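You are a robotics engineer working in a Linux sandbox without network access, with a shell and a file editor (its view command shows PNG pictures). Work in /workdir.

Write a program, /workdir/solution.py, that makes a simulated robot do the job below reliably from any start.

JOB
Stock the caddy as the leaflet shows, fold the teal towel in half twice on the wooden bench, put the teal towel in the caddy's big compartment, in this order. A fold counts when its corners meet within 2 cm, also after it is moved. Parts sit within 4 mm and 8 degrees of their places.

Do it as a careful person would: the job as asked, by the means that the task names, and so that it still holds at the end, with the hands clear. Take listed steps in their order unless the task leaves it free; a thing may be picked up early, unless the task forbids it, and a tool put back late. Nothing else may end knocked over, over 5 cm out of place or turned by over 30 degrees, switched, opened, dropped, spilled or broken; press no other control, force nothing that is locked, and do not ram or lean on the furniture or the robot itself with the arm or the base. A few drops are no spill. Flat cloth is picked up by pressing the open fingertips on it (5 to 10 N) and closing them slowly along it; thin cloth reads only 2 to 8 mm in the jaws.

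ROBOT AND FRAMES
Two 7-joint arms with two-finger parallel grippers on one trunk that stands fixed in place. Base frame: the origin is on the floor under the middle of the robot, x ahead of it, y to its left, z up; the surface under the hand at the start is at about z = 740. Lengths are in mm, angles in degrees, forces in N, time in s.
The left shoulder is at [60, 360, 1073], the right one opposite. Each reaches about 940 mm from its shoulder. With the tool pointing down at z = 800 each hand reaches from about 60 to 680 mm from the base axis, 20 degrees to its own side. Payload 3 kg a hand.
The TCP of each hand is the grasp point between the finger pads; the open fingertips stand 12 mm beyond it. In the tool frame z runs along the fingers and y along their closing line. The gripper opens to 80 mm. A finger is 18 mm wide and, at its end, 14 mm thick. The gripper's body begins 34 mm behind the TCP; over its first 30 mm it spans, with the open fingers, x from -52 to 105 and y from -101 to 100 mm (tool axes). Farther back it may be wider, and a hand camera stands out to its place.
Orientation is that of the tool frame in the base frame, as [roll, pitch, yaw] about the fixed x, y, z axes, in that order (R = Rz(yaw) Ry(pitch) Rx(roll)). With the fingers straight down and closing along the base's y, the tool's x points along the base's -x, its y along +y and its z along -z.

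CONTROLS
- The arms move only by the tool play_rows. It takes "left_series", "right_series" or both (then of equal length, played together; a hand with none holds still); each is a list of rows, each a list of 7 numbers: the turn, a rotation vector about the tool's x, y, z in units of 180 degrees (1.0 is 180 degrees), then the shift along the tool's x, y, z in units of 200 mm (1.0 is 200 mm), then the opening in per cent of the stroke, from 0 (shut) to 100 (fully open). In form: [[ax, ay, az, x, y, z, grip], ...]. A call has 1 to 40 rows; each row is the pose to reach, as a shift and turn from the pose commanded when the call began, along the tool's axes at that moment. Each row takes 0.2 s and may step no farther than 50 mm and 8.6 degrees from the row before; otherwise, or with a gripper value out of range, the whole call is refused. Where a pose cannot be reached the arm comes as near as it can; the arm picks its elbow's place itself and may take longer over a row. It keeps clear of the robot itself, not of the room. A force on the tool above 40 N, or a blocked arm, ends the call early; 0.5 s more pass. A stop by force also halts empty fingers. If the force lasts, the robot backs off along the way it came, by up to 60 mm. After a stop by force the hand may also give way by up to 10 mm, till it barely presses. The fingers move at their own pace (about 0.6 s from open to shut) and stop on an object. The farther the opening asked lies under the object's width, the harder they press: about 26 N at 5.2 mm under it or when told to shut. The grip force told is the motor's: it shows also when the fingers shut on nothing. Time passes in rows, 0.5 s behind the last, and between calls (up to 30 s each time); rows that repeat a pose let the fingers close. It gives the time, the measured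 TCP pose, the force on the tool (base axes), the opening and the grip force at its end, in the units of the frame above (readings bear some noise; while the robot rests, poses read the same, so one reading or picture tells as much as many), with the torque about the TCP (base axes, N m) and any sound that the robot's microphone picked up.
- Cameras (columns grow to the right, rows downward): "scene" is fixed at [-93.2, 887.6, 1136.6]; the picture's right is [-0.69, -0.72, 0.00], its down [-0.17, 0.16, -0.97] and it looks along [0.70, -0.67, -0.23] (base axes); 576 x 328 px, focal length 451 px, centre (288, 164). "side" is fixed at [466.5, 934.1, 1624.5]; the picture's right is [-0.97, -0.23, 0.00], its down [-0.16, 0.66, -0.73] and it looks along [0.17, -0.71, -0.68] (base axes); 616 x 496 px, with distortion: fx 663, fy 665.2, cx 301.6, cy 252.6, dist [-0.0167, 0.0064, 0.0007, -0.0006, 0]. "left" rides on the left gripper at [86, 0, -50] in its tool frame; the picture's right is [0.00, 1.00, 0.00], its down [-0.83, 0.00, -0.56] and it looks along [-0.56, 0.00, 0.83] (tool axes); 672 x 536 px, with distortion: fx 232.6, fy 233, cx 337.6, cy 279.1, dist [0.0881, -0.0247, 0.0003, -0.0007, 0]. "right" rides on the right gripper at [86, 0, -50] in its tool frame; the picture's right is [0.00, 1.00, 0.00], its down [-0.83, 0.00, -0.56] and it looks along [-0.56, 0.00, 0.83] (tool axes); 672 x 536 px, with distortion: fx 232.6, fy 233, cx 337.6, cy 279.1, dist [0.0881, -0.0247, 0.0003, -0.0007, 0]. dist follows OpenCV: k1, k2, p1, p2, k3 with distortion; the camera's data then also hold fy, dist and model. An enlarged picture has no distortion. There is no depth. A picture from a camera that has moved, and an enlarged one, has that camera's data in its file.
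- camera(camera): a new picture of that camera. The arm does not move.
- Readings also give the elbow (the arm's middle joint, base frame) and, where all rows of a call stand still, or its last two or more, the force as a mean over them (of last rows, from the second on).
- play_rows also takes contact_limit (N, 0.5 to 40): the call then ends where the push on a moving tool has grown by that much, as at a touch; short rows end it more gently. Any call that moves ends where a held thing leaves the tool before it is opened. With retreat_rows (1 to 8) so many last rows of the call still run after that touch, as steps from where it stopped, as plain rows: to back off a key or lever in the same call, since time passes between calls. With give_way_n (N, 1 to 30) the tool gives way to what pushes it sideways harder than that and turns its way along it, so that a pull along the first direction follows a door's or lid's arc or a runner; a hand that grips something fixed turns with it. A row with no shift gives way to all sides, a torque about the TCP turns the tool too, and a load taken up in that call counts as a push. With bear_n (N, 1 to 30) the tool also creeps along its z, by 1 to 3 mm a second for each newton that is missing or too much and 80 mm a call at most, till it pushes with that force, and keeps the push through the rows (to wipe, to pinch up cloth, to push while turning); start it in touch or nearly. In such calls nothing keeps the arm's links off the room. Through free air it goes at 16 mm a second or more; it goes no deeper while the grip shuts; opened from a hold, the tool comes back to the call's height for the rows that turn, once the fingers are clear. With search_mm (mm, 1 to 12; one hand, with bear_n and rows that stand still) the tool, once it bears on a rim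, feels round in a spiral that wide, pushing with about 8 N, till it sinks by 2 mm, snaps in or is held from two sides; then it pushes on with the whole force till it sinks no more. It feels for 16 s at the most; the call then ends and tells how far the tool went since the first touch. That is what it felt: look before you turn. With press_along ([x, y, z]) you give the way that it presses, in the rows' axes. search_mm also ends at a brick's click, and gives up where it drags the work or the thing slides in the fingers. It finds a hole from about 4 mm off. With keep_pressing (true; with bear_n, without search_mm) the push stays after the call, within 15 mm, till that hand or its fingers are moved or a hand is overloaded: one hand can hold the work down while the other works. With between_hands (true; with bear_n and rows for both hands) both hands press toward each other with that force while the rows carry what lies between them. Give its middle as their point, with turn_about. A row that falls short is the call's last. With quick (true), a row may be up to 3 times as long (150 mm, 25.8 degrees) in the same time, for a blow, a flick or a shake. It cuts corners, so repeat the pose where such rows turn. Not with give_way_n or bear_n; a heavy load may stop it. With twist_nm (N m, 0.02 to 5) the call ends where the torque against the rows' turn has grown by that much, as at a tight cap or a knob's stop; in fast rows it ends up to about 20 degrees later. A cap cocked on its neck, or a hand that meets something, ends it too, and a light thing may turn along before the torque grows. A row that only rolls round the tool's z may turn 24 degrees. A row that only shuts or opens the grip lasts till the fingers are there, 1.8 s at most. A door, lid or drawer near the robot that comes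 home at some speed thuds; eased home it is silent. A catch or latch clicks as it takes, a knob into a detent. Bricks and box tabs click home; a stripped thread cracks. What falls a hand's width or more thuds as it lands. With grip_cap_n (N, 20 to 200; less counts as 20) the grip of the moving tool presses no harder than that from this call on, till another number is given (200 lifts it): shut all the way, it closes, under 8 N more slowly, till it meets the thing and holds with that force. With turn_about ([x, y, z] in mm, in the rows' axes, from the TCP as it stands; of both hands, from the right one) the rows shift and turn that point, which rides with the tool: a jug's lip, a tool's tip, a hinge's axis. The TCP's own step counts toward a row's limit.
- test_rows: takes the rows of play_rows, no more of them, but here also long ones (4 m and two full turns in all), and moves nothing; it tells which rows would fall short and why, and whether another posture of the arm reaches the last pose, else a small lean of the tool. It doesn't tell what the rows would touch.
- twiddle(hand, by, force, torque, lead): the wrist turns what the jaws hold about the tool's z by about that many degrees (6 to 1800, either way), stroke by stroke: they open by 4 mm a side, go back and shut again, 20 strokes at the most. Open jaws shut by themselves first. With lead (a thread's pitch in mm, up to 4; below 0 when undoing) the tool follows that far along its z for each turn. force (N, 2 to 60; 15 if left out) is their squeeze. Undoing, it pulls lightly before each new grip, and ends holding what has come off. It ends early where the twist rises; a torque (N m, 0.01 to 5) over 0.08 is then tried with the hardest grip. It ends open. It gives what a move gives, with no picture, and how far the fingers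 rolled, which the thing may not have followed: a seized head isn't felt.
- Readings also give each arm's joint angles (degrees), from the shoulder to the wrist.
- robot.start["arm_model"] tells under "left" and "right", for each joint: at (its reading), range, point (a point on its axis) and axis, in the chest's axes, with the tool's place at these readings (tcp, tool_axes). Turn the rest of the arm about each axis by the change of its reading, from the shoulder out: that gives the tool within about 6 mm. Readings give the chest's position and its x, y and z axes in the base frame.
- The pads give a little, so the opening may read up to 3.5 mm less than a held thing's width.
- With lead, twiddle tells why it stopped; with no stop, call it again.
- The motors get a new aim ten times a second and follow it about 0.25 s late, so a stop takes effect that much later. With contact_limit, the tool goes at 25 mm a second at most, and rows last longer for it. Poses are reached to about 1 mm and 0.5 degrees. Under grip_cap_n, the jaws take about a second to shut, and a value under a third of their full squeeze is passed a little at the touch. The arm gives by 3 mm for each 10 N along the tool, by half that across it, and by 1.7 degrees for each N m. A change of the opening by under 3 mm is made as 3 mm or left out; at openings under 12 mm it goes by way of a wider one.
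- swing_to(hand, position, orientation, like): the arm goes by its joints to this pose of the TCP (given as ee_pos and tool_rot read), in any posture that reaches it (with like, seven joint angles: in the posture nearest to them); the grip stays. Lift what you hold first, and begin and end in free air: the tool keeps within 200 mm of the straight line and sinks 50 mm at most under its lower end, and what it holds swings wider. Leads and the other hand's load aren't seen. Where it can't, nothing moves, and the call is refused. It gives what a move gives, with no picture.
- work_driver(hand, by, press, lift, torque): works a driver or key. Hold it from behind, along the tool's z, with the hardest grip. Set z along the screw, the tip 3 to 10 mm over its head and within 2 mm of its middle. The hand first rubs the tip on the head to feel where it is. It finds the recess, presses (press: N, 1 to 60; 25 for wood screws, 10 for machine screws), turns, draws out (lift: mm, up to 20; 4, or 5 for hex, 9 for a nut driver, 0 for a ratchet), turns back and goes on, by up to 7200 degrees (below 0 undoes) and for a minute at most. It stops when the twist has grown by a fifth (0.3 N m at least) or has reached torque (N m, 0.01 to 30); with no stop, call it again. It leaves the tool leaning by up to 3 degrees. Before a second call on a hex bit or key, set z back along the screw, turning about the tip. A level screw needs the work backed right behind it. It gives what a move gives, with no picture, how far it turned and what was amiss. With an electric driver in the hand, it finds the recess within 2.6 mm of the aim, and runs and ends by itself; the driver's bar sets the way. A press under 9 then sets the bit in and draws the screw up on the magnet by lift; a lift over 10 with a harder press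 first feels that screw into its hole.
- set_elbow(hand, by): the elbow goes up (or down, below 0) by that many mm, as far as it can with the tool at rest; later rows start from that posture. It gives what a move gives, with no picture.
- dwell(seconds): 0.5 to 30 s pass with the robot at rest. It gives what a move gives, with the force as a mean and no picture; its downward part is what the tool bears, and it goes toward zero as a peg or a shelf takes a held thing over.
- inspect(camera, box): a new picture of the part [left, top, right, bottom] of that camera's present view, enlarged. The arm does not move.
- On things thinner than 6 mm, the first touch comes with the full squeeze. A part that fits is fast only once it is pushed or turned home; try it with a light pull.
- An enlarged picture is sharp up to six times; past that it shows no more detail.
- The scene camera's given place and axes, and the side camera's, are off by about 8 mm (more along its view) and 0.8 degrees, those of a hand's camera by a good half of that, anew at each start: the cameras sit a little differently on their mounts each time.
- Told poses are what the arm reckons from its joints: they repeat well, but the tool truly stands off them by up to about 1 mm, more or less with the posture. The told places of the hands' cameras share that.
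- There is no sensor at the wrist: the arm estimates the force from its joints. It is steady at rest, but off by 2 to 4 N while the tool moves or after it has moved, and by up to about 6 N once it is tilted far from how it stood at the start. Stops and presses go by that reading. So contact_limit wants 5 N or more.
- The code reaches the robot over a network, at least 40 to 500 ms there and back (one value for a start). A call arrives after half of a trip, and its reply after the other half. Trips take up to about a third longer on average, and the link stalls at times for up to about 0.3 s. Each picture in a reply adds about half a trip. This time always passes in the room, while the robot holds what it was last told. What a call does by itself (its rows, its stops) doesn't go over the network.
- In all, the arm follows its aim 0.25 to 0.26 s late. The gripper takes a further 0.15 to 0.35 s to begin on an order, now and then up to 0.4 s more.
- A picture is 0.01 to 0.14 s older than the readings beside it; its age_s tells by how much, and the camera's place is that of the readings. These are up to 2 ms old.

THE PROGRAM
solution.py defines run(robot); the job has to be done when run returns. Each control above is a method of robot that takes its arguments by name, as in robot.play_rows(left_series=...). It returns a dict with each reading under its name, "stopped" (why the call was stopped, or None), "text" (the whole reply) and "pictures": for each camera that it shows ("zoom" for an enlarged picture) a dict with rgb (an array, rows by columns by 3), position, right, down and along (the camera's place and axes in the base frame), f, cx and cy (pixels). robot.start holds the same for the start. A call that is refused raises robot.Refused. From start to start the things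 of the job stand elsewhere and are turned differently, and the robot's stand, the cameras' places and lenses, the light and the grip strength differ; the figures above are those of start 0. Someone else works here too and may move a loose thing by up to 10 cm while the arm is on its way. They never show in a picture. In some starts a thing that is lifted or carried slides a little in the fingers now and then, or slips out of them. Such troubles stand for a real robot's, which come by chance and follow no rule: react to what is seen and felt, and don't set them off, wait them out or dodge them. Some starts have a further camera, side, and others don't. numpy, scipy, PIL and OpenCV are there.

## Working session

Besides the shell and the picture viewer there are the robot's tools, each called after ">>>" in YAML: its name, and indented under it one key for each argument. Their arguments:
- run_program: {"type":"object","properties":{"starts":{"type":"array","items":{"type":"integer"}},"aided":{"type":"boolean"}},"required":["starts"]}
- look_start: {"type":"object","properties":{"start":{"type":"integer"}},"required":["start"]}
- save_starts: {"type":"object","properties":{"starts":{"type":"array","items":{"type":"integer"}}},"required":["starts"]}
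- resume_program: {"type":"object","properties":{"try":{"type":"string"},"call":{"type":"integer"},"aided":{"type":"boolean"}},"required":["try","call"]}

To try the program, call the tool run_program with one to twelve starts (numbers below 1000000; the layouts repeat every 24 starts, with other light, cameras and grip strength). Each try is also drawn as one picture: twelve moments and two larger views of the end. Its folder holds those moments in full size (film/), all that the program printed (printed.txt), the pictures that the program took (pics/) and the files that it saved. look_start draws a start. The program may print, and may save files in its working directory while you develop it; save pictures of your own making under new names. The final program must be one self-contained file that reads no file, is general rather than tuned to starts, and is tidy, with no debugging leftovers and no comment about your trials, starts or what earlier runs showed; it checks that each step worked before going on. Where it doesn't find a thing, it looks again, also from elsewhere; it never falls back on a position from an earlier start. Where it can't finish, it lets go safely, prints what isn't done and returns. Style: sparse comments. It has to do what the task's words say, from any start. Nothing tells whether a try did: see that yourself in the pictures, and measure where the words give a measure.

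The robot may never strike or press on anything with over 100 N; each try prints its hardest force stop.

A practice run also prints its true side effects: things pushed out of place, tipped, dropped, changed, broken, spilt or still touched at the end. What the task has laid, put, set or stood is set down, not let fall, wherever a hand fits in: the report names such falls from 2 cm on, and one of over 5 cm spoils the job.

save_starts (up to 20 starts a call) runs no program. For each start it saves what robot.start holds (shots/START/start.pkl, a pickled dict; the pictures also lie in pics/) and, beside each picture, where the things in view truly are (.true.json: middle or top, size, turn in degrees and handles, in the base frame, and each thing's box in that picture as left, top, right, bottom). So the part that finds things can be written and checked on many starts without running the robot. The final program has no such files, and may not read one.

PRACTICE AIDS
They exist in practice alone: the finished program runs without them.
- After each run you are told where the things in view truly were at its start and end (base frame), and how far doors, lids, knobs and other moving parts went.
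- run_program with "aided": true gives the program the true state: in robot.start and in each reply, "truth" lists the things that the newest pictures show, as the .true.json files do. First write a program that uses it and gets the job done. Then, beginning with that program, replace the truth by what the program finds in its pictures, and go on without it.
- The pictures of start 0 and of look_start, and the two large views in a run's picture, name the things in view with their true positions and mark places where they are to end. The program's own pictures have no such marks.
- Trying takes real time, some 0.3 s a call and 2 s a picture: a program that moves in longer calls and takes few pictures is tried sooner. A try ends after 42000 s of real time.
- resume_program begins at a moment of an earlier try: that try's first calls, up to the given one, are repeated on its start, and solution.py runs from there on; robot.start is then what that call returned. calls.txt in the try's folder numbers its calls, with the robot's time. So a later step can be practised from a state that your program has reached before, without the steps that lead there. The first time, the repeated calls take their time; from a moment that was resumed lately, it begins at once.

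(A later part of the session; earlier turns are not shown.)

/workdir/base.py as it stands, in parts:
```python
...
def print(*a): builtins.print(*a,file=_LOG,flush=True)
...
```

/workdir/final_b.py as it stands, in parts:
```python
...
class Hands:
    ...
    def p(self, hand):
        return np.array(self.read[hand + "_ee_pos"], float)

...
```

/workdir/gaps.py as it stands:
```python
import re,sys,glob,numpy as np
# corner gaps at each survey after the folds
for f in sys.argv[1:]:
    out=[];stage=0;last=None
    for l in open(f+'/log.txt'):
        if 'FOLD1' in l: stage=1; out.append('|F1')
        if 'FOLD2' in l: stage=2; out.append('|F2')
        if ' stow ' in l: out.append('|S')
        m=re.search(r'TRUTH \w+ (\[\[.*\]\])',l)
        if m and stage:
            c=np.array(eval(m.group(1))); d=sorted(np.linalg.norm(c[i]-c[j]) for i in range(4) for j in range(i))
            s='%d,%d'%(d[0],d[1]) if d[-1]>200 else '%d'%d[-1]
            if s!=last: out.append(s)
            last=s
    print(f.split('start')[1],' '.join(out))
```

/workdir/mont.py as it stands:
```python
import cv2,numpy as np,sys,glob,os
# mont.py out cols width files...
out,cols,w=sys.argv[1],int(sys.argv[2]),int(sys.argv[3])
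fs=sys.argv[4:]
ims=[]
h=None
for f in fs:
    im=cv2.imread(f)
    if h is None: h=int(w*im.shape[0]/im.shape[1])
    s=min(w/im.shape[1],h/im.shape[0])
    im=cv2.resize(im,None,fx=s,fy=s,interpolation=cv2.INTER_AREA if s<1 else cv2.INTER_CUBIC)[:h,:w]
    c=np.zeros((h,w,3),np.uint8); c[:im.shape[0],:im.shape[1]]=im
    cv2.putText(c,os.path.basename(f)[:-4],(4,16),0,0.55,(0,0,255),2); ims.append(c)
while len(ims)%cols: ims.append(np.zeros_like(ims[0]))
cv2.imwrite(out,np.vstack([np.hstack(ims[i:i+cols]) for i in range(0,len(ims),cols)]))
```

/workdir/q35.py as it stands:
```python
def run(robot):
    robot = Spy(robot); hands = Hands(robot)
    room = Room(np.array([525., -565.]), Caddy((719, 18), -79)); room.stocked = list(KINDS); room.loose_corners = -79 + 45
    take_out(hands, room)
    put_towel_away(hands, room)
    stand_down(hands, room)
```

```bash
cd /workdir && cp final_b.py solution.py; d=$(ls -d runs/* | tail -1); grep -v "TRUTH\|as before\|bite\|swing\| ways\| drag" $d/log.txt | cut -c1-150; python3 gaps.py $d; python3 mont.py m.png 4 400 $(ls $d/film/*.png | head -7) $(ls $d/pics/*_right.png | sed -n 2p)
```

```text
  6 587.8 pinch right [-15,0] 2.4
 12 606.5 towel [21,120] 9.8 area 17.8 filled 33.8 creases 74 [150,100] False
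 12 606.5 hold 47.2 366 20
 21 622.9 towel [254,29] 38.6 area 19.2 filled 31.0 creases 98 [-47,-230] False
 21 622.9 hold 50.8 366 20
 31 645.2 towel [93,288] -56.8 area 21.2 filled 24.5 creases 106 [-136,111] False
 31 645.2 hold 39.9 366 20
 41 666.2 towel [134,218] -25.1 area 22.6 filled 24.1 creases 111 [-63.6,61.7] False
 41 666.2 hold 54.3 366 20
 50 686.8 towel [90,189] -17.5 area 23.7 filled 27.0 creases 96 [6.6,95.4] False
 50 686.8 hold 39.6 366 20
 59 706.1 towel [150,124] -17.0 area 38.1 filled 41.2 creases 120 [-52.2,33.9] False
 59 706.1 hold 16.2 354 66
 68 726.8 towel [300,250] 34.4 area 63.9 filled 63.7 creases 78 [-95,-262] True
 68 726.8 hold 7.7 354 66
 78 748.7 towel [236,165] -34.5 area 72.7 filled 73.5 creases 161 [-198,-31] False
 78 748.7 hold 8.2 354 66
 88 772.4 towel [230,159] -37.8 area 90.4 filled 92.2 creases 40 [-204,-23] True
 98 793.2 towel [148,176] -2.2 area 96.9 filled 96.4 creases 1 [-5.7,5.5] True
107 804.0 towel [126,178] -1.9 area 94.1 filled 97.0 creases 3 [16.3,26.2] True
116 814.7 towel [126,178] -1.8 area 94.8 filled 97.0 creases 3 [16.6,25.8] True
116 814.7 SPREAD
124 829.4 stopped stopped in row 9 (left hand): the force on the tool passed its limit at 43 N (the readings are from after the stop); the commanded p
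124 829.4 held [62.6,62.2] [-1.6,0.1,-6.7] [-8.5,1.6,9.9]
129 840.5 FOLD1
131 844.8 towel [125,179] -0.9 area 94.1 filled 96.8 creases 4 [20.3,25] False
140 860.5 towel [162,179] 0.7 area 96.8 filled 96.3 creases 1 [-12.9,-16.7] True
149 872.1 towel [128,186] 0.3 area 95.6 filled 97.3 creases 1 [20.4,18.8] True
149 872.1 SPREAD
157 887.7 held [1.9,1.9] [1.5,1.4,3.9] [1.2,2.3,6]
164 896.6 hem [[14,331],[14,40]]
164 896.6 ends [41,312] [39.8,64.3]
170 911.0 FOLD1
172 915.3 box [89,183] -1.0 [148,298] 97.3 way [23.4,-55.7]
181 926.1 box [115,126] -0.3 [149,302] 96.4 way [-1.3,-0.9]
185 935.1 held [2.9] [-0.1,1.6,5.2]
191 946.3 FOLD2
193 947.9 box [117,198] 0.0 [151,155] 96.9 way [-2,-147]
202 967.6 box [118,48] -1.2 [155,163] 95.2 way [-4.6,-1.1]
204 971.8 caddy votes 5.7
205 971.8 stow right -18 10.9 [679,93,781] 0.0 0.3 0.3
209 984.5 stopped stopped in row 10 (right hand): the force on the tool passed its limit at 51 N (the readings are from after the stop); the commanded
209 984.5 held [64.8] [1.2,-3.3,-0.3]
213 991.4 box [117,49] -0.0 [153,163] 95.0 way [-1.9,-2]
215 994.7 caddy votes 5.8
216 994.7 stow right -18 10.9 [679,93,781] 0.0 0.3 0.3
220 1006.7 stopped stopped in row 9 (right hand): the force on the tool passed its limit at 57 N (the readings are from after the stop); the commanded
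220 1006.7 held [66.5] [1.9,-7.6,-3.4]
221 1007.8 stopped stopped in row 3 (right hand): the force on the tool passed its limit at 60 N (the readings are from after the stop); the commanded
224 1013.8 box [117,46] -0.7 [154,162] 94.6 way [-3.1,0.5]
226 1017.2 caddy votes 5.7
227 1017.2 stow right -18 10.9 [679,93,781] -0.0 0.3 0.3
231 1031.5 held [3.8] [-0.1,1.1,2.4]
236 1046.2 over caddy [-2.6,5.6] 17.1 3.6
244 1072.8 in compartment [-84.6,-82.1] [75.5,74.8] [154,158] 24.9 89.4
246 1075.6 in compartment [-81.7,-84] [80.7,74] [155,160] 25.2 88.4
252 1096.8 pinch right [-15,0] 2.6
258 1115.4 towel [109,333] 33.8 area 16.5 filled 18.7 creases 35 [95.9,-68] False
258 1115.4 hold 30.2 354 66
267 1136.2 towel [90,290] 43.7 area 16.8 filled 20.1 creases 44 [118,-86] False
267 1136.2 hold 48.1 366 20
279 1165.7 towel [137,179] 39.4 area 19.4 filled 20.6 creases 55 [71,-116] False
279 1165.7 hold 29.5 366 20
288 1186.2 towel [216,145] -39.6 area 27.4 filled 28.8 creases 101 [-196,-9] False
288 1186.2 hold 32.4 354 66
294 1198.4 stopped stopped in row 26 (right hand): the force on the tool passed its limit at 40 N (the readings are from after the stop); the commande
297 1201.5 towel [-49.7,92.4] 16.8 area 18.3 filled 44.0 creases 12 [234,148] False
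297 1201.5 hold 5.9 354 66
306 1217.0 towel [271,61] -42.6 area 27.7 filled 38.5 creases 85 [-262,-62] False
306 1217.0 hold 20.3 366 20
315 1237.9 towel [111,228] -42.3 area 28.8 filled 32.5 creases 85 [-101,97] False
315 1237.9 hold 11.9 354 66
324 1255.5 towel [274,59] -39.4 area 29.0 filled 40.0 creases 87 [-254,-66] False
324 1255.5 hold 38.9 356 50
334 1282.0 towel [132,183] 43.9 area 89.3 filled 94.6 creases 7 [77,-128] False
343 1299.6 towel [164,171] 0.8 area 96.0 filled 96.3 creases 1 [-14.6,-18.6] True
352 1311.2 towel [127,179] 0.4 area 96.4 filled 96.9 creases 2 [21.2,19.4] True
352 1311.2 SPREAD
360 1326.8 held [1.9,1.9] [2.2,1.8,2.3] [-1,1.8,8.3]
367 1335.9 hem [[14,330],[18,33]]
367 1335.9 ends [43,309] [44.4,61]
373 1350.3 FOLD1
375 1354.6 box [90,181] 1.2 [147,296] 97.4 way [28.1,-55.2]
384 1365.6 box [116,125] 0.4 [149,297] 96.9 way [-0.2,0.6]
388 1372.2 stopped stopped in row 9 (right hand): the force on the tool passed its limit at 51 N (the readings are from after the stop); the commanded
388 1372.2 held [73.2] [-1.9,-1.9,0.9]
391 1377.6 FOLD2
393 1380.0 box [116,124] 0.6 [149,298] 96.5 way [0.3,0.4]
397 1386.4 stopped stopped in row 9 (right hand): the force on the tool passed its limit at 56 N (the readings are from after the stop); the commanded
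397 1386.4 held [79.4] [-0.9,0.5,0.1]
400 1391.2 FOLD2
402 1393.9 box [117,125] 0.8 [150,299] 95.9 way [0.4,-0.7]
406 1400.5 stopped stopped in row 9 (right hand): the force on the tool passed its limit at 51 N (the readings are from after the stop); the commanded
406 1400.5 held [73] [-1.2,-0.6,0.2]
409 1406.2 FOLD2
411 1408.7 box [117,124] 0.8 [150,299] 95.9 way [0.4,0.3]
415 1415.2 stopped stopped in row 9 (right hand): the force on the tool passed its limit at 56 N (the readings are from after the stop); the commanded
415 1415.2 held [71] [-2,-1.5,0.9]
416 1417.1 stopped stopped in row 7 (right hand): the force on the tool passed its limit at 48 N (the readings are from after the stop); the commanded
418 1419.4 FOLD2
420 1422.5 box [117,125] 1.0 [150,298] 95.9 way [0.6,0.2]
424 1429.6 stopped stopped in row 9 (right hand): the force on the tool passed its limit at 54 N (the readings are from after the stop); the commanded
424 1429.6 held [78] [0.4,-0.9,0.5]
427 1434.6 FOLD2
429 1437.8 box [117,124] 1.0 [150,299] 96.0 way [0.9,0.2]
433 1446.0 stopped stopped in row 10 (right hand): the force on the tool passed its limit at 61 N (the readings are from after the stop); the commande
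433 1446.0 held [73] [-0.8,-0.6,-0.6]
434 1447.1 stopped stopped in row 3 (right hand): the force on the tool passed its limit at 68 N (the readings are from after the stop); the commanded
436 1449.6 FOLD2
438 1452.8 box [117,123] 1.0 [149,299] 96.1 way [0.1,1.2]
442 1460.0 stopped stopped in row 9 (right hand): the force on the tool passed its limit at 51 N (the readings are from after the stop); the commanded
442 1460.0 held [70.8] [-1.9,-2,0.4]
443 1461.0 stopped stopped in row 2 (right hand): the force on the tool passed its limit at 53 N (the readings are from after the stop); the commanded
445 1463.4 FOLD2
447 1466.4 box [117,122] 0.8 [149,297] 96.3 way [-0.1,3.3]
451 1474.0 stopped stopped in row 9 (right hand): the force on the tool passed its limit at 52 N (the readings are from after the stop); the commanded
451 1474.0 held [73] [-0.9,-2.2,0.6]
452 1475.2 stopped stopped in row 2 (right hand): the force on the tool passed its limit at 49 N (the readings are from after the stop); the commanded
454 1477.6 FOLD2
456 1480.0 box [117,120] 0.5 [148,294] 96.7 way [-0.9,6.7]
465 1490.6 box [116,123] -0.0 [149,297] 96.6 way [-0.6,1.9]
469 1500.4 held [2.9] [0.4,1,6.2]
475 1511.2 FOLD2
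477 1512.8 box [116,196] 0.0 [153,149] 96.5 way [-1,-142]
486 1532.1 box [116,52] -0.5 [153,153] 96.6 way [-1.9,-0.9]
488 1535.4 caddy votes 5.8
489 1535.4 stow right -18 10.9 [680,94,781] 0.0 0.3 0.3
493 1547.2 stopped stopped in row 9 (right hand): the force on the tool passed its limit at 61 N (the readings are from after the stop); the commanded
493 1547.2 held [73.4] [-2.8,-0.9,0.8]
494 1549.3 stopped stopped in row 7 (right hand): the force on the tool passed its limit at 57 N (the readings are from after the stop); the commanded
497 1553.5 box [117,53] 0.4 [153,153] 96.9 way [-1.6,-2.1]
499 1557.0 caddy votes 5.7
500 1557.0 stow right -18 10.9 [680,93,781] 0.0 0.3 0.3
504 1571.1 held [3.6] [-1.5,-2.1,2.4]
509 1586.0 over caddy [-2.8,5.1] 16.9 3.6
517 1612.1 in compartment [-86.4,-96.4] [73,103] [194,155] 27.9 80.8
519 1614.9 in compartment [-83.8,-98.3] [77,102] [195,157] 28.4 80.8
525 1634.9 pinch right [-15,0] 1.9
531 1653.7 towel [237,271] -10.3 area 19.6 filled 19.3 creases 84 [-118,-66] False
531 1653.7 hold 52.5 356 50
540 1674.6 towel [117,329] -5.0 area 22.3 filled 25.1 creases 100 [17.3,43.1] False
540 1674.6 hold 35.8 366 20
549 1693.3 towel [132,141] -30.6 area 51.9 filled 59.5 creases 40 [-80.3,69.8] False
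549 1693.3 hold -0.4 354 66
559 1715.5 towel [301,250] -44.3 area 55.1 filled 54.0 creases 32 [-299,-93] False
559 1715.5 hold 8.6 354 66
569 1742.2 towel [137,156] -38.2 area 76.8 filled 81.8 creases 25 [-113,70] False
569 1742.2 hold -11.9 354 66
578 1763.9 towel [208,153] -44.7 area 95.5 filled 98.6 creases 0 [-207,1] True
587 1782.3 towel [155,170] 0.1 area 96.9 filled 96.6 creases 0 [-7,-7.3] True
596 1793.8 towel [125,171] -1.4 area 95.8 filled 97.0 creases 0 [19.1,26.1] True
605 1805.0 towel [125,173] -1.3 area 96.4 filled 97.7 creases 0 [19.1,25.7] True
605 1805.0 SPREAD
613 1820.1 held [3.4,1.9] [-10.7,4,-2] [0.5,0,7.3]
620 1829.0 hem [[16,329],[23,33]]
620 1829.0 ends [42,308] [55,60.6]
626 1843.6 FOLD1
628 1847.8 box [93,182] 2.9 [147,299] 97.7 way [29.9,-54.1]
637 1859.4 box [116,128] 0.3 [148,301] 97.5 way [0.2,-1.2]
641 1867.5 stopped stopped in row 10 (right hand): the force on the tool passed its limit at 49 N (the readings are from after the stop); the commande
641 1867.5 held [73.2] [-1.3,-0.7,-1]
642 1869.1 stopped stopped in row 3 (right hand): the force on the tool passed its limit at 51 N (the readings are from after the stop); the commanded
644 1871.5 FOLD2
646 1874.0 box [116,125] 0.6 [148,300] 96.8 way [0.3,2.1]
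650 1882.2 held [2.9] [-0.1,-0.1,6.5]
656 1894.2 FOLD2
658 1896.3 box [116,195] 0.0 [153,150] 96.0 way [-1,-142]
667 1916.1 box [115,53] 0.7 [153,152] 96.5 way [1.1,-0.7]
669 1920.2 caddy votes 5.8
670 1920.2 stow right -18 10.9 [680,94,781] 0.0 0.3 0.3
674 1931.8 stopped stopped in row 9 (right hand): the force on the tool passed its limit at 56 N (the readings are from after the stop); the commanded
674 1931.8 held [79.9] [1.3,-4.7,-5.3]
678 1939.5 box [116,52] 0.4 [153,153] 96.4 way [-0,-0.3]
680 1942.9 caddy votes 5.7
681 1942.9 stow right -18 10.9 [680,94,781] 0.0 0.3 0.3
685 1956.8 held [7.7] [-2.1,-0.3,1.5]
690 1971.7 over caddy [-2.9,5.3] 18.0 4.1
698 1997.5 in compartment [-80.4,-75.2] [68.3,73.4] [146,146] 24.0 97.4
1046 |F1 285,292 289,291 286,294 275,287 143,152 145,151 |F1 8,12 8,11 8,10 |F2 24 |S |S |S 30 61 45 75 74 79 77 145 14,15 16,17 15,22 15,28 15,22 14,21 17,18 16,23 15,19 16,19 254,266 290,290 289,289 291,292 275,275 140,146 140,147 |F1 3,6 4,6 4,7 |F2 4,5 |F2 |F2 |F2 3,5 |F2 |F2 |F2 4,5 |F2 3,5 3,6 4,5 |F2 16 15 |S |S 25 62 63 114 116 53,158 56,165 56,164 197,279 197,281 277,277 276,277 289,292 290,291 288,291 278,289 143,147 |F1 5,7 4,6 |F2 5,6 4,6 |F2 13 14 |S |S 13 30 10
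```

View /workdir/m.png

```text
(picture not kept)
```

```bash
cd /workdir; cmp solution.py final_b.py && echo same; d=runs/089_start1046; stat -c '%y %n' $d/solution.py $d/film.png q35.py | cut -c12-19,36-; python3 - <<'E'
import re,glob,subprocess
d='runs/089_start1046'
L=open(d+'/log.txt').read().splitlines()
pics=sorted(glob.glob(d+'/pics/*.png'),key=lambda f:int(f.split('/')[-1].split('_')[0]))
pics=[p for p in pics if int(p.split('/')[-1].split('_')[0])>0]
calls=[l.split() for l in open(d+'/calls.txt')]
cams=[int(c[0]) for c in calls if c[-1]=='camera']
cams=cams[-len(pics):] if len(cams)>=len(pics) else cams; pics=pics[-len(cams):]
m=dict(zip(cams,pics)); print(len(cams),len(pics),calls[-1])
off=int(calls[-1][0])-698
sel=[m.get(k+off) for k in (12,258,531,231,504,685,244,517)]
print(sel); subprocess.run(['python3','mont.py','m.png','4','420']+[s for s in sel if s])
E
```

```text
same
16:47:01 runs/089_start1046/solution.py
00:00:00 runs/089_start1046/film.png
16:46:31 q35.py
159 159 ['1007', '1997.6', 's', 'camera']
['runs/089_start1046/pics/370_right.png', 'runs/089_start1046/pics/627_right.png', 'runs/089_start1046/pics/908_right.png', None, None, None, 'runs/089_start1046/pics/612_left.png', 'runs/089_start1046/pics/893_left.png']
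```

View /workdir/m.png

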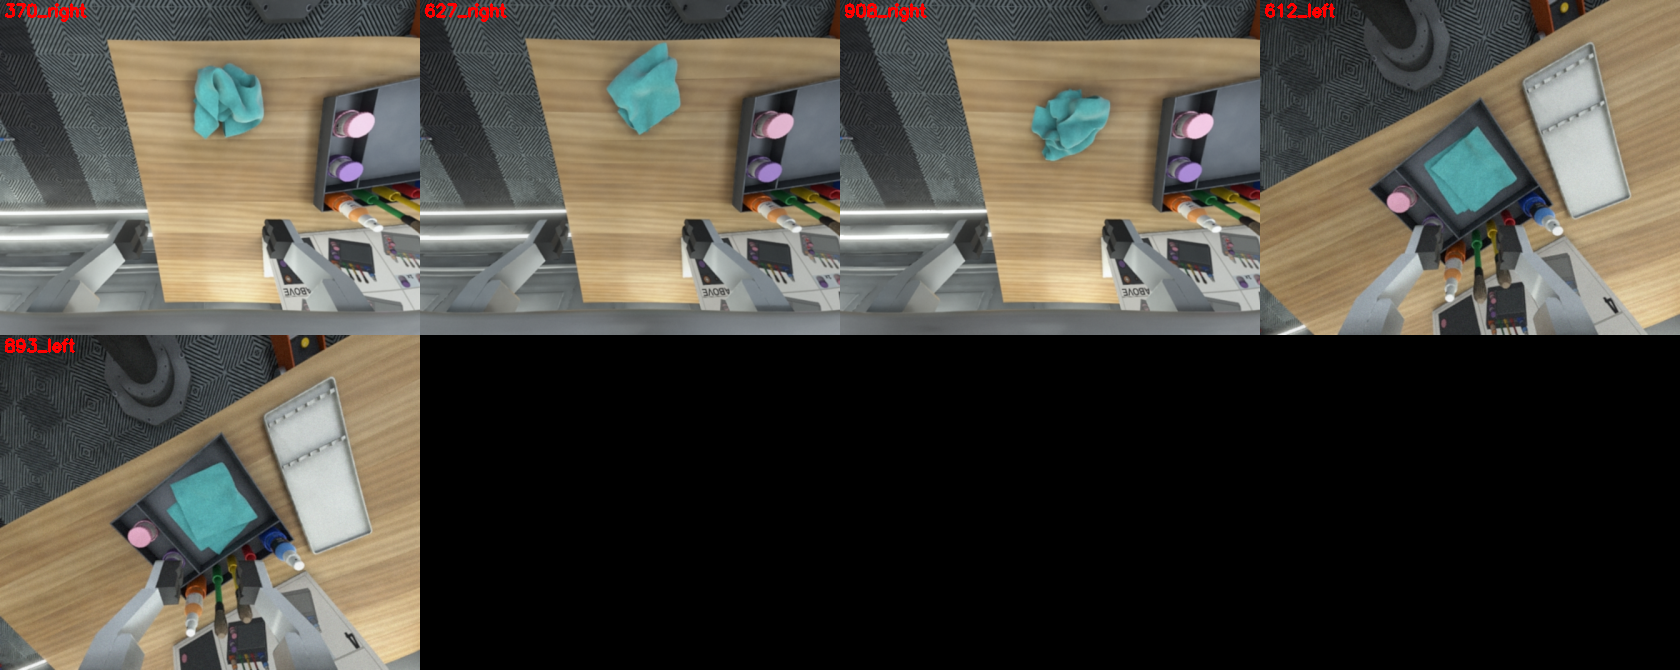

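```bash
cd /workdir; ls; cmp solution.py final_b.py && echo same; wc -l src/*.py; nproc
```

```text
__pycache__
base.py
build.sh
cal040.pkl
dev.py
dl.sh
dl2.sh
drops.py
f2pics.py
final_a.py
final_b.py
gaps.py
geo.pkl
hem_pics.py
ik.py
last.sh
lib4.py
lq1.py
lq2.py
lq3.py
lq4.py
lq5.py
lq6.py
lq7.py
m.png
m069.txt
m070.txt
m080.txt
m081.txt
meas.py
mk.sh
mont.py
mounts.py
nudges.py
o0.txt
o1.txt
off.py
p1.py
p2.py
p3.py
p4.py
p5.py
pics
q.py
q1.py
q10.py
q11.py
q12.py
q13.py
q14.py
q15.py
q16.py
q17.py
q18.py
q19.py
q2.py
q20.py
q21.py
q22.py
q23.py
q24.py
q25.py
q26.py
q3.py
q30.py
q31.py
q32.py
q33.py
q34.py
q35.py
q4.py
q5.py
q6.py
q7.py
q8.py
q9.py
q_flat.py
runs
setway.py
shots
show.sh
sift_mount.py
signed.py
sim
solution.py
src
src_044
src_046
src_050
src_051
src_056
src_058
src_060
src_066
src_067
src_068
src_069
src_080_before
src_081
start0
strip.py
sumr.sh
sv.py
t_a.py
t_b.py
t_be.py
t_c2.py
t_c3.py
t_c4.py
t_cad.py
t_cal.py
t_cit.py
t_col.py
t_corner.py
t_curl.py
t_d0.py
t_d1.py
t_d10.py
t_d11.py
t_d2.py
t_d3.py
t_d4.py
t_d5.py
t_d6.py
t_d7.py
t_d8.py
t_d9.out
t_d9.py
t_f1.py
t_f2.py
t_f3.py
t_far.py
t_far2.py
t_far3.py
t_g.py
t_geo.py
t_h.py
t_h1.py
t_h2.py
t_h3.py
t_h4.py
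t_hem.py
t_hem2.py
t_hue.py
t_ik.py
t_ik2.py
t_ik3.py
t_ik4.py
t_ik5.py
t_j1.py
t_j10.py
t_j2.py
t_j3.py
t_j4.py
t_j5.py
t_j6.py
t_j7.py
t_j8.py
t_j9.py
t_lay.py
t_o2.py
t_out.py
t_p1.py
t_p2.py
t_parts.py
t_plan.py
t_plan2.py
t_pre.py
t_r.py
t_rim.py
t_sc.py
t_sq.py
t_st.py
t_st2.py
t_st3.py
t_stow.py
t_v.py
t_wb.py
t_wb2.py
t_wb3.py
t_wb4.py
t_wb5.py
t_wb6.py
t_wb7.py
t_wb8.py
t_wb9.py
tb.sh
tl.py
tl2.py
tprobe.py
v.py
vv.sh
vw.py
same
   170 src/a_core.py
   219 src/b_hands.py
   138 src/c_outline.py
   485 src/d_find.py
    88 src/e_room.py
   447 src/f_stock.py
   603 src/g_towel.py
    31 src/h_run.py
  2181 total
2
```

```bash
cd /workdir; diff -r src_081 src | head -400
```

```text
diff -r src_081/e_room.py src/e_room.py
77c77
<         self.stocked = []
---
>         self.stocked, self.loose_corners = [], 0.0
diff -r src_081/g_towel.py src/g_towel.py
224c224
< def scoop(hands, room, towel, holds, spots, way):
---
> def scoop(hands, room, towel, holds, spots, way, closing=SCOOP):
232c232
<     stop = hands.move(poses((50, 740, OPEN))) or hands.move(poses(*SCOOP), step=14)
---
>     stop = hands.move(poses((50, 740, OPEN))) or hands.move(poses(*closing), step=14)
350c350
< PACKET, PACKET_OPENING = 150.0, 30.0
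---
> PACKET, PACKET_OPENING, PINCH_OPENING = 150.0, 30.0, 50.0
352a353,355
> # the thick spine is raised before the jaws close, so that the upper finger doesn't drag the top layer
> SPINE_SCOOP = (*SCOOP[:6], (3, 737, 57), (2, 743, 50), (0, 749, 43), (-1, 754, 34), (-3, 757, 24), (-3, 759, 12),
>                *[(-3, 759, 0)] * 4)
447c450
<     if not scoop(hands, room, towel, {hand: hold}, {hand: spot}, way):
---
>     if not scoop(hands, room, towel, {hand: hold}, {hand: spot}, way, SPINE_SCOOP):
462a466
>     room.loose_corners = heading(laying[-4].p - laying[-2].p) + 45
531c535,536
< def check_towel(hands, room):
---
> def lies_neatly(hands, room):
>     """Whether the towel is seen to lie inside the big compartment, with no layer standing out from the others."""
533,535d537
<     hands.travel(LEFT, viewpoint(LEFT, at(room.caddy.compartment(), FLOOR_Z), 300, 0, -25, 1000), 1000)
<     view = hands.look(LEFT)
<     room.caddy = room.caddy.fitted(view, 2.5, 6)[0]
538,544c540,603
<     line = plan.outline(plan.draw(view, tealness(view.rgb), WALL_Z) > 0.4)
<     if line is None:
<         raise Failed("it is not to be seen there")
<     inside = (line - middle) @ about("z", room.caddy.yaw)[:2, :2]
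<     note("in compartment", inside.min(0), inside.max(0), Box(Outline(line)).size, Outline(line).area / SPREAD ** 2 * 100)
<     if np.abs(inside).max() > 118:
<         raise Failed("it reaches over the wall")
---
>     for turn, tilt in ((0, -25), (50, -25)):
>         hands.travel(LEFT, viewpoint(LEFT, at(middle, FLOOR_Z), 300, turn, tilt, 1000), 1000)
>         view = hands.look(LEFT)
>         room.caddy = room.caddy.fitted(view, 2.5, 6)[0]
>         line = plan.outline(plan.draw(view, tealness(view.rgb), WALL_Z) > 0.4)
>         if line is not None:
>             inside, box = (line - room.caddy.compartment()) @ about("z", room.caddy.yaw)[:2, :2], Box(Outline(line))
>             note("in compartment", inside.min(0), inside.max(0), box.size, Outline(line).area / SPREAD ** 2 * 100, box.filled * 100)
>             if np.abs(inside).max() < 118 and box.filled > 0.91 and box.size.min() > 125:
>                 return True
>     return False
> 
> 
> def touching(hand, room, tip):
>     """The best pose that has the open fingertips at a point, or None."""
>     cloud, found = room.cloud(), []
>     for yaw, tilt in product(range(0, 360, 15), (0, 15, -15, 30, -30, 40, -40)):
>         R = tool(yaw, tilt)
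>         p = tip + abs(tilt) / 7 * UP - FINGERTIP * R[:, 2]
>         twist = (yaw_and_tilt(hand, p, R)[0] - bearing(hand, p)) / 60
>         found.append((min(merit(hand, p, R, PINCH_OPENING, cloud), 8) - abs(tilt) / 8 - abs(twist), To(p, R)))
>     score, pose = max(found, key=lambda f: f[0])
>     return pose if score > -2 else None
> 
> 
> def pinch(hands, hand, pose):
>     """Presses the open fingertips on the cloth and closes them along it; tells whether they hold it."""
>     hands.travel(hand, To(pose.p + 40 * UP, pose.R, PINCH_OPENING), ALOFT_Z)
>     hands.go(hand, To(pose.p + 6 * UP), step=12)
>     closing = [To()] * 8 + [To(grip=max(grip, 0)) for grip in np.arange(PINCH_OPENING, -18, -6)]
>     hands.go(hand, *closing, bear_n=7, press_along=[float(v) for v in -pose.R[2]])
>     hands.rise(hand, 830, step=15)
>     note("pinch", hand, yaw_and_tilt(hand, pose.p, pose.R), hands.width(hand))
>     return holding_cloth(hands, hand)
> 
> 
> def take_out(hands, room):
>     """Lifts the towel out of the caddy near its loose corners, so that it falls open, and heaps it on the bench."""
>     heaps = [np.array([room.corner[0] + 110, lane(room) + aside, BENCH_Z + 22]) for aside in (0, 50, 100)]
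>     for far, hand in product((45, 20), (RIGHT, LEFT)):
>         start = touching(hand, room, at(room.caddy.compartment() + far * toward(room.loose_corners), FLOOR_Z + 5))
>         end = next(filter(None, (touching(hand, room, heap) for heap in heaps)), None)
>         if start is None or end is None:
>             continue
>         high = [To(at(w.p, 1240), tool(bearing(hand, w.p), 60)) for w in (start, end)]
>         carrying = route(hand, start, high[0], 900) + route(hand, *high, 900) + route(hand, high[1], end, 850)
>         make_way(hands, hand)
>         if hands.can(hand, route(hand, hands.now(hand), start, ALOFT_Z) + carrying) and pinch(hands, hand, start):
>             if hands.go(hand, *carrying, step=25, turn=5):
>                 break
>             hands.set_grip(hand, PINCH_OPENING)
>             hands.rise(hand, ALOFT_Z)
>             return
>     raise Failed("it lies untidily and can't be taken out again")
> 
> 
> def put_towel_away(hands, room):
>     for attempt in range(3):
>         if attempt:
>             take_out(hands, room)
>         fold_and_stow(hands, room)
>         if lies_neatly(hands, room):
>             return
>     raise Failed("its layers slide apart")
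diff -r src_081/h_run.py src/h_run.py
18,19c18
<     steps = [("the caddy is not stocked", stock_caddy), ("the towel is not folded and put away", fold_and_stow),
<              ("the towel does not lie well in the big compartment", check_towel)]
---
>     steps = [("the caddy is not stocked", stock_caddy), ("the towel does not lie folded in the big compartment", put_towel_away)]
28c27
<         print(f"Not done: {'; '.join(text for text, _ in steps[:2])} ({reason}).")
---
>         print(f"Not done: {'; '.join(text for text, _ in steps)} ({reason}).")
```

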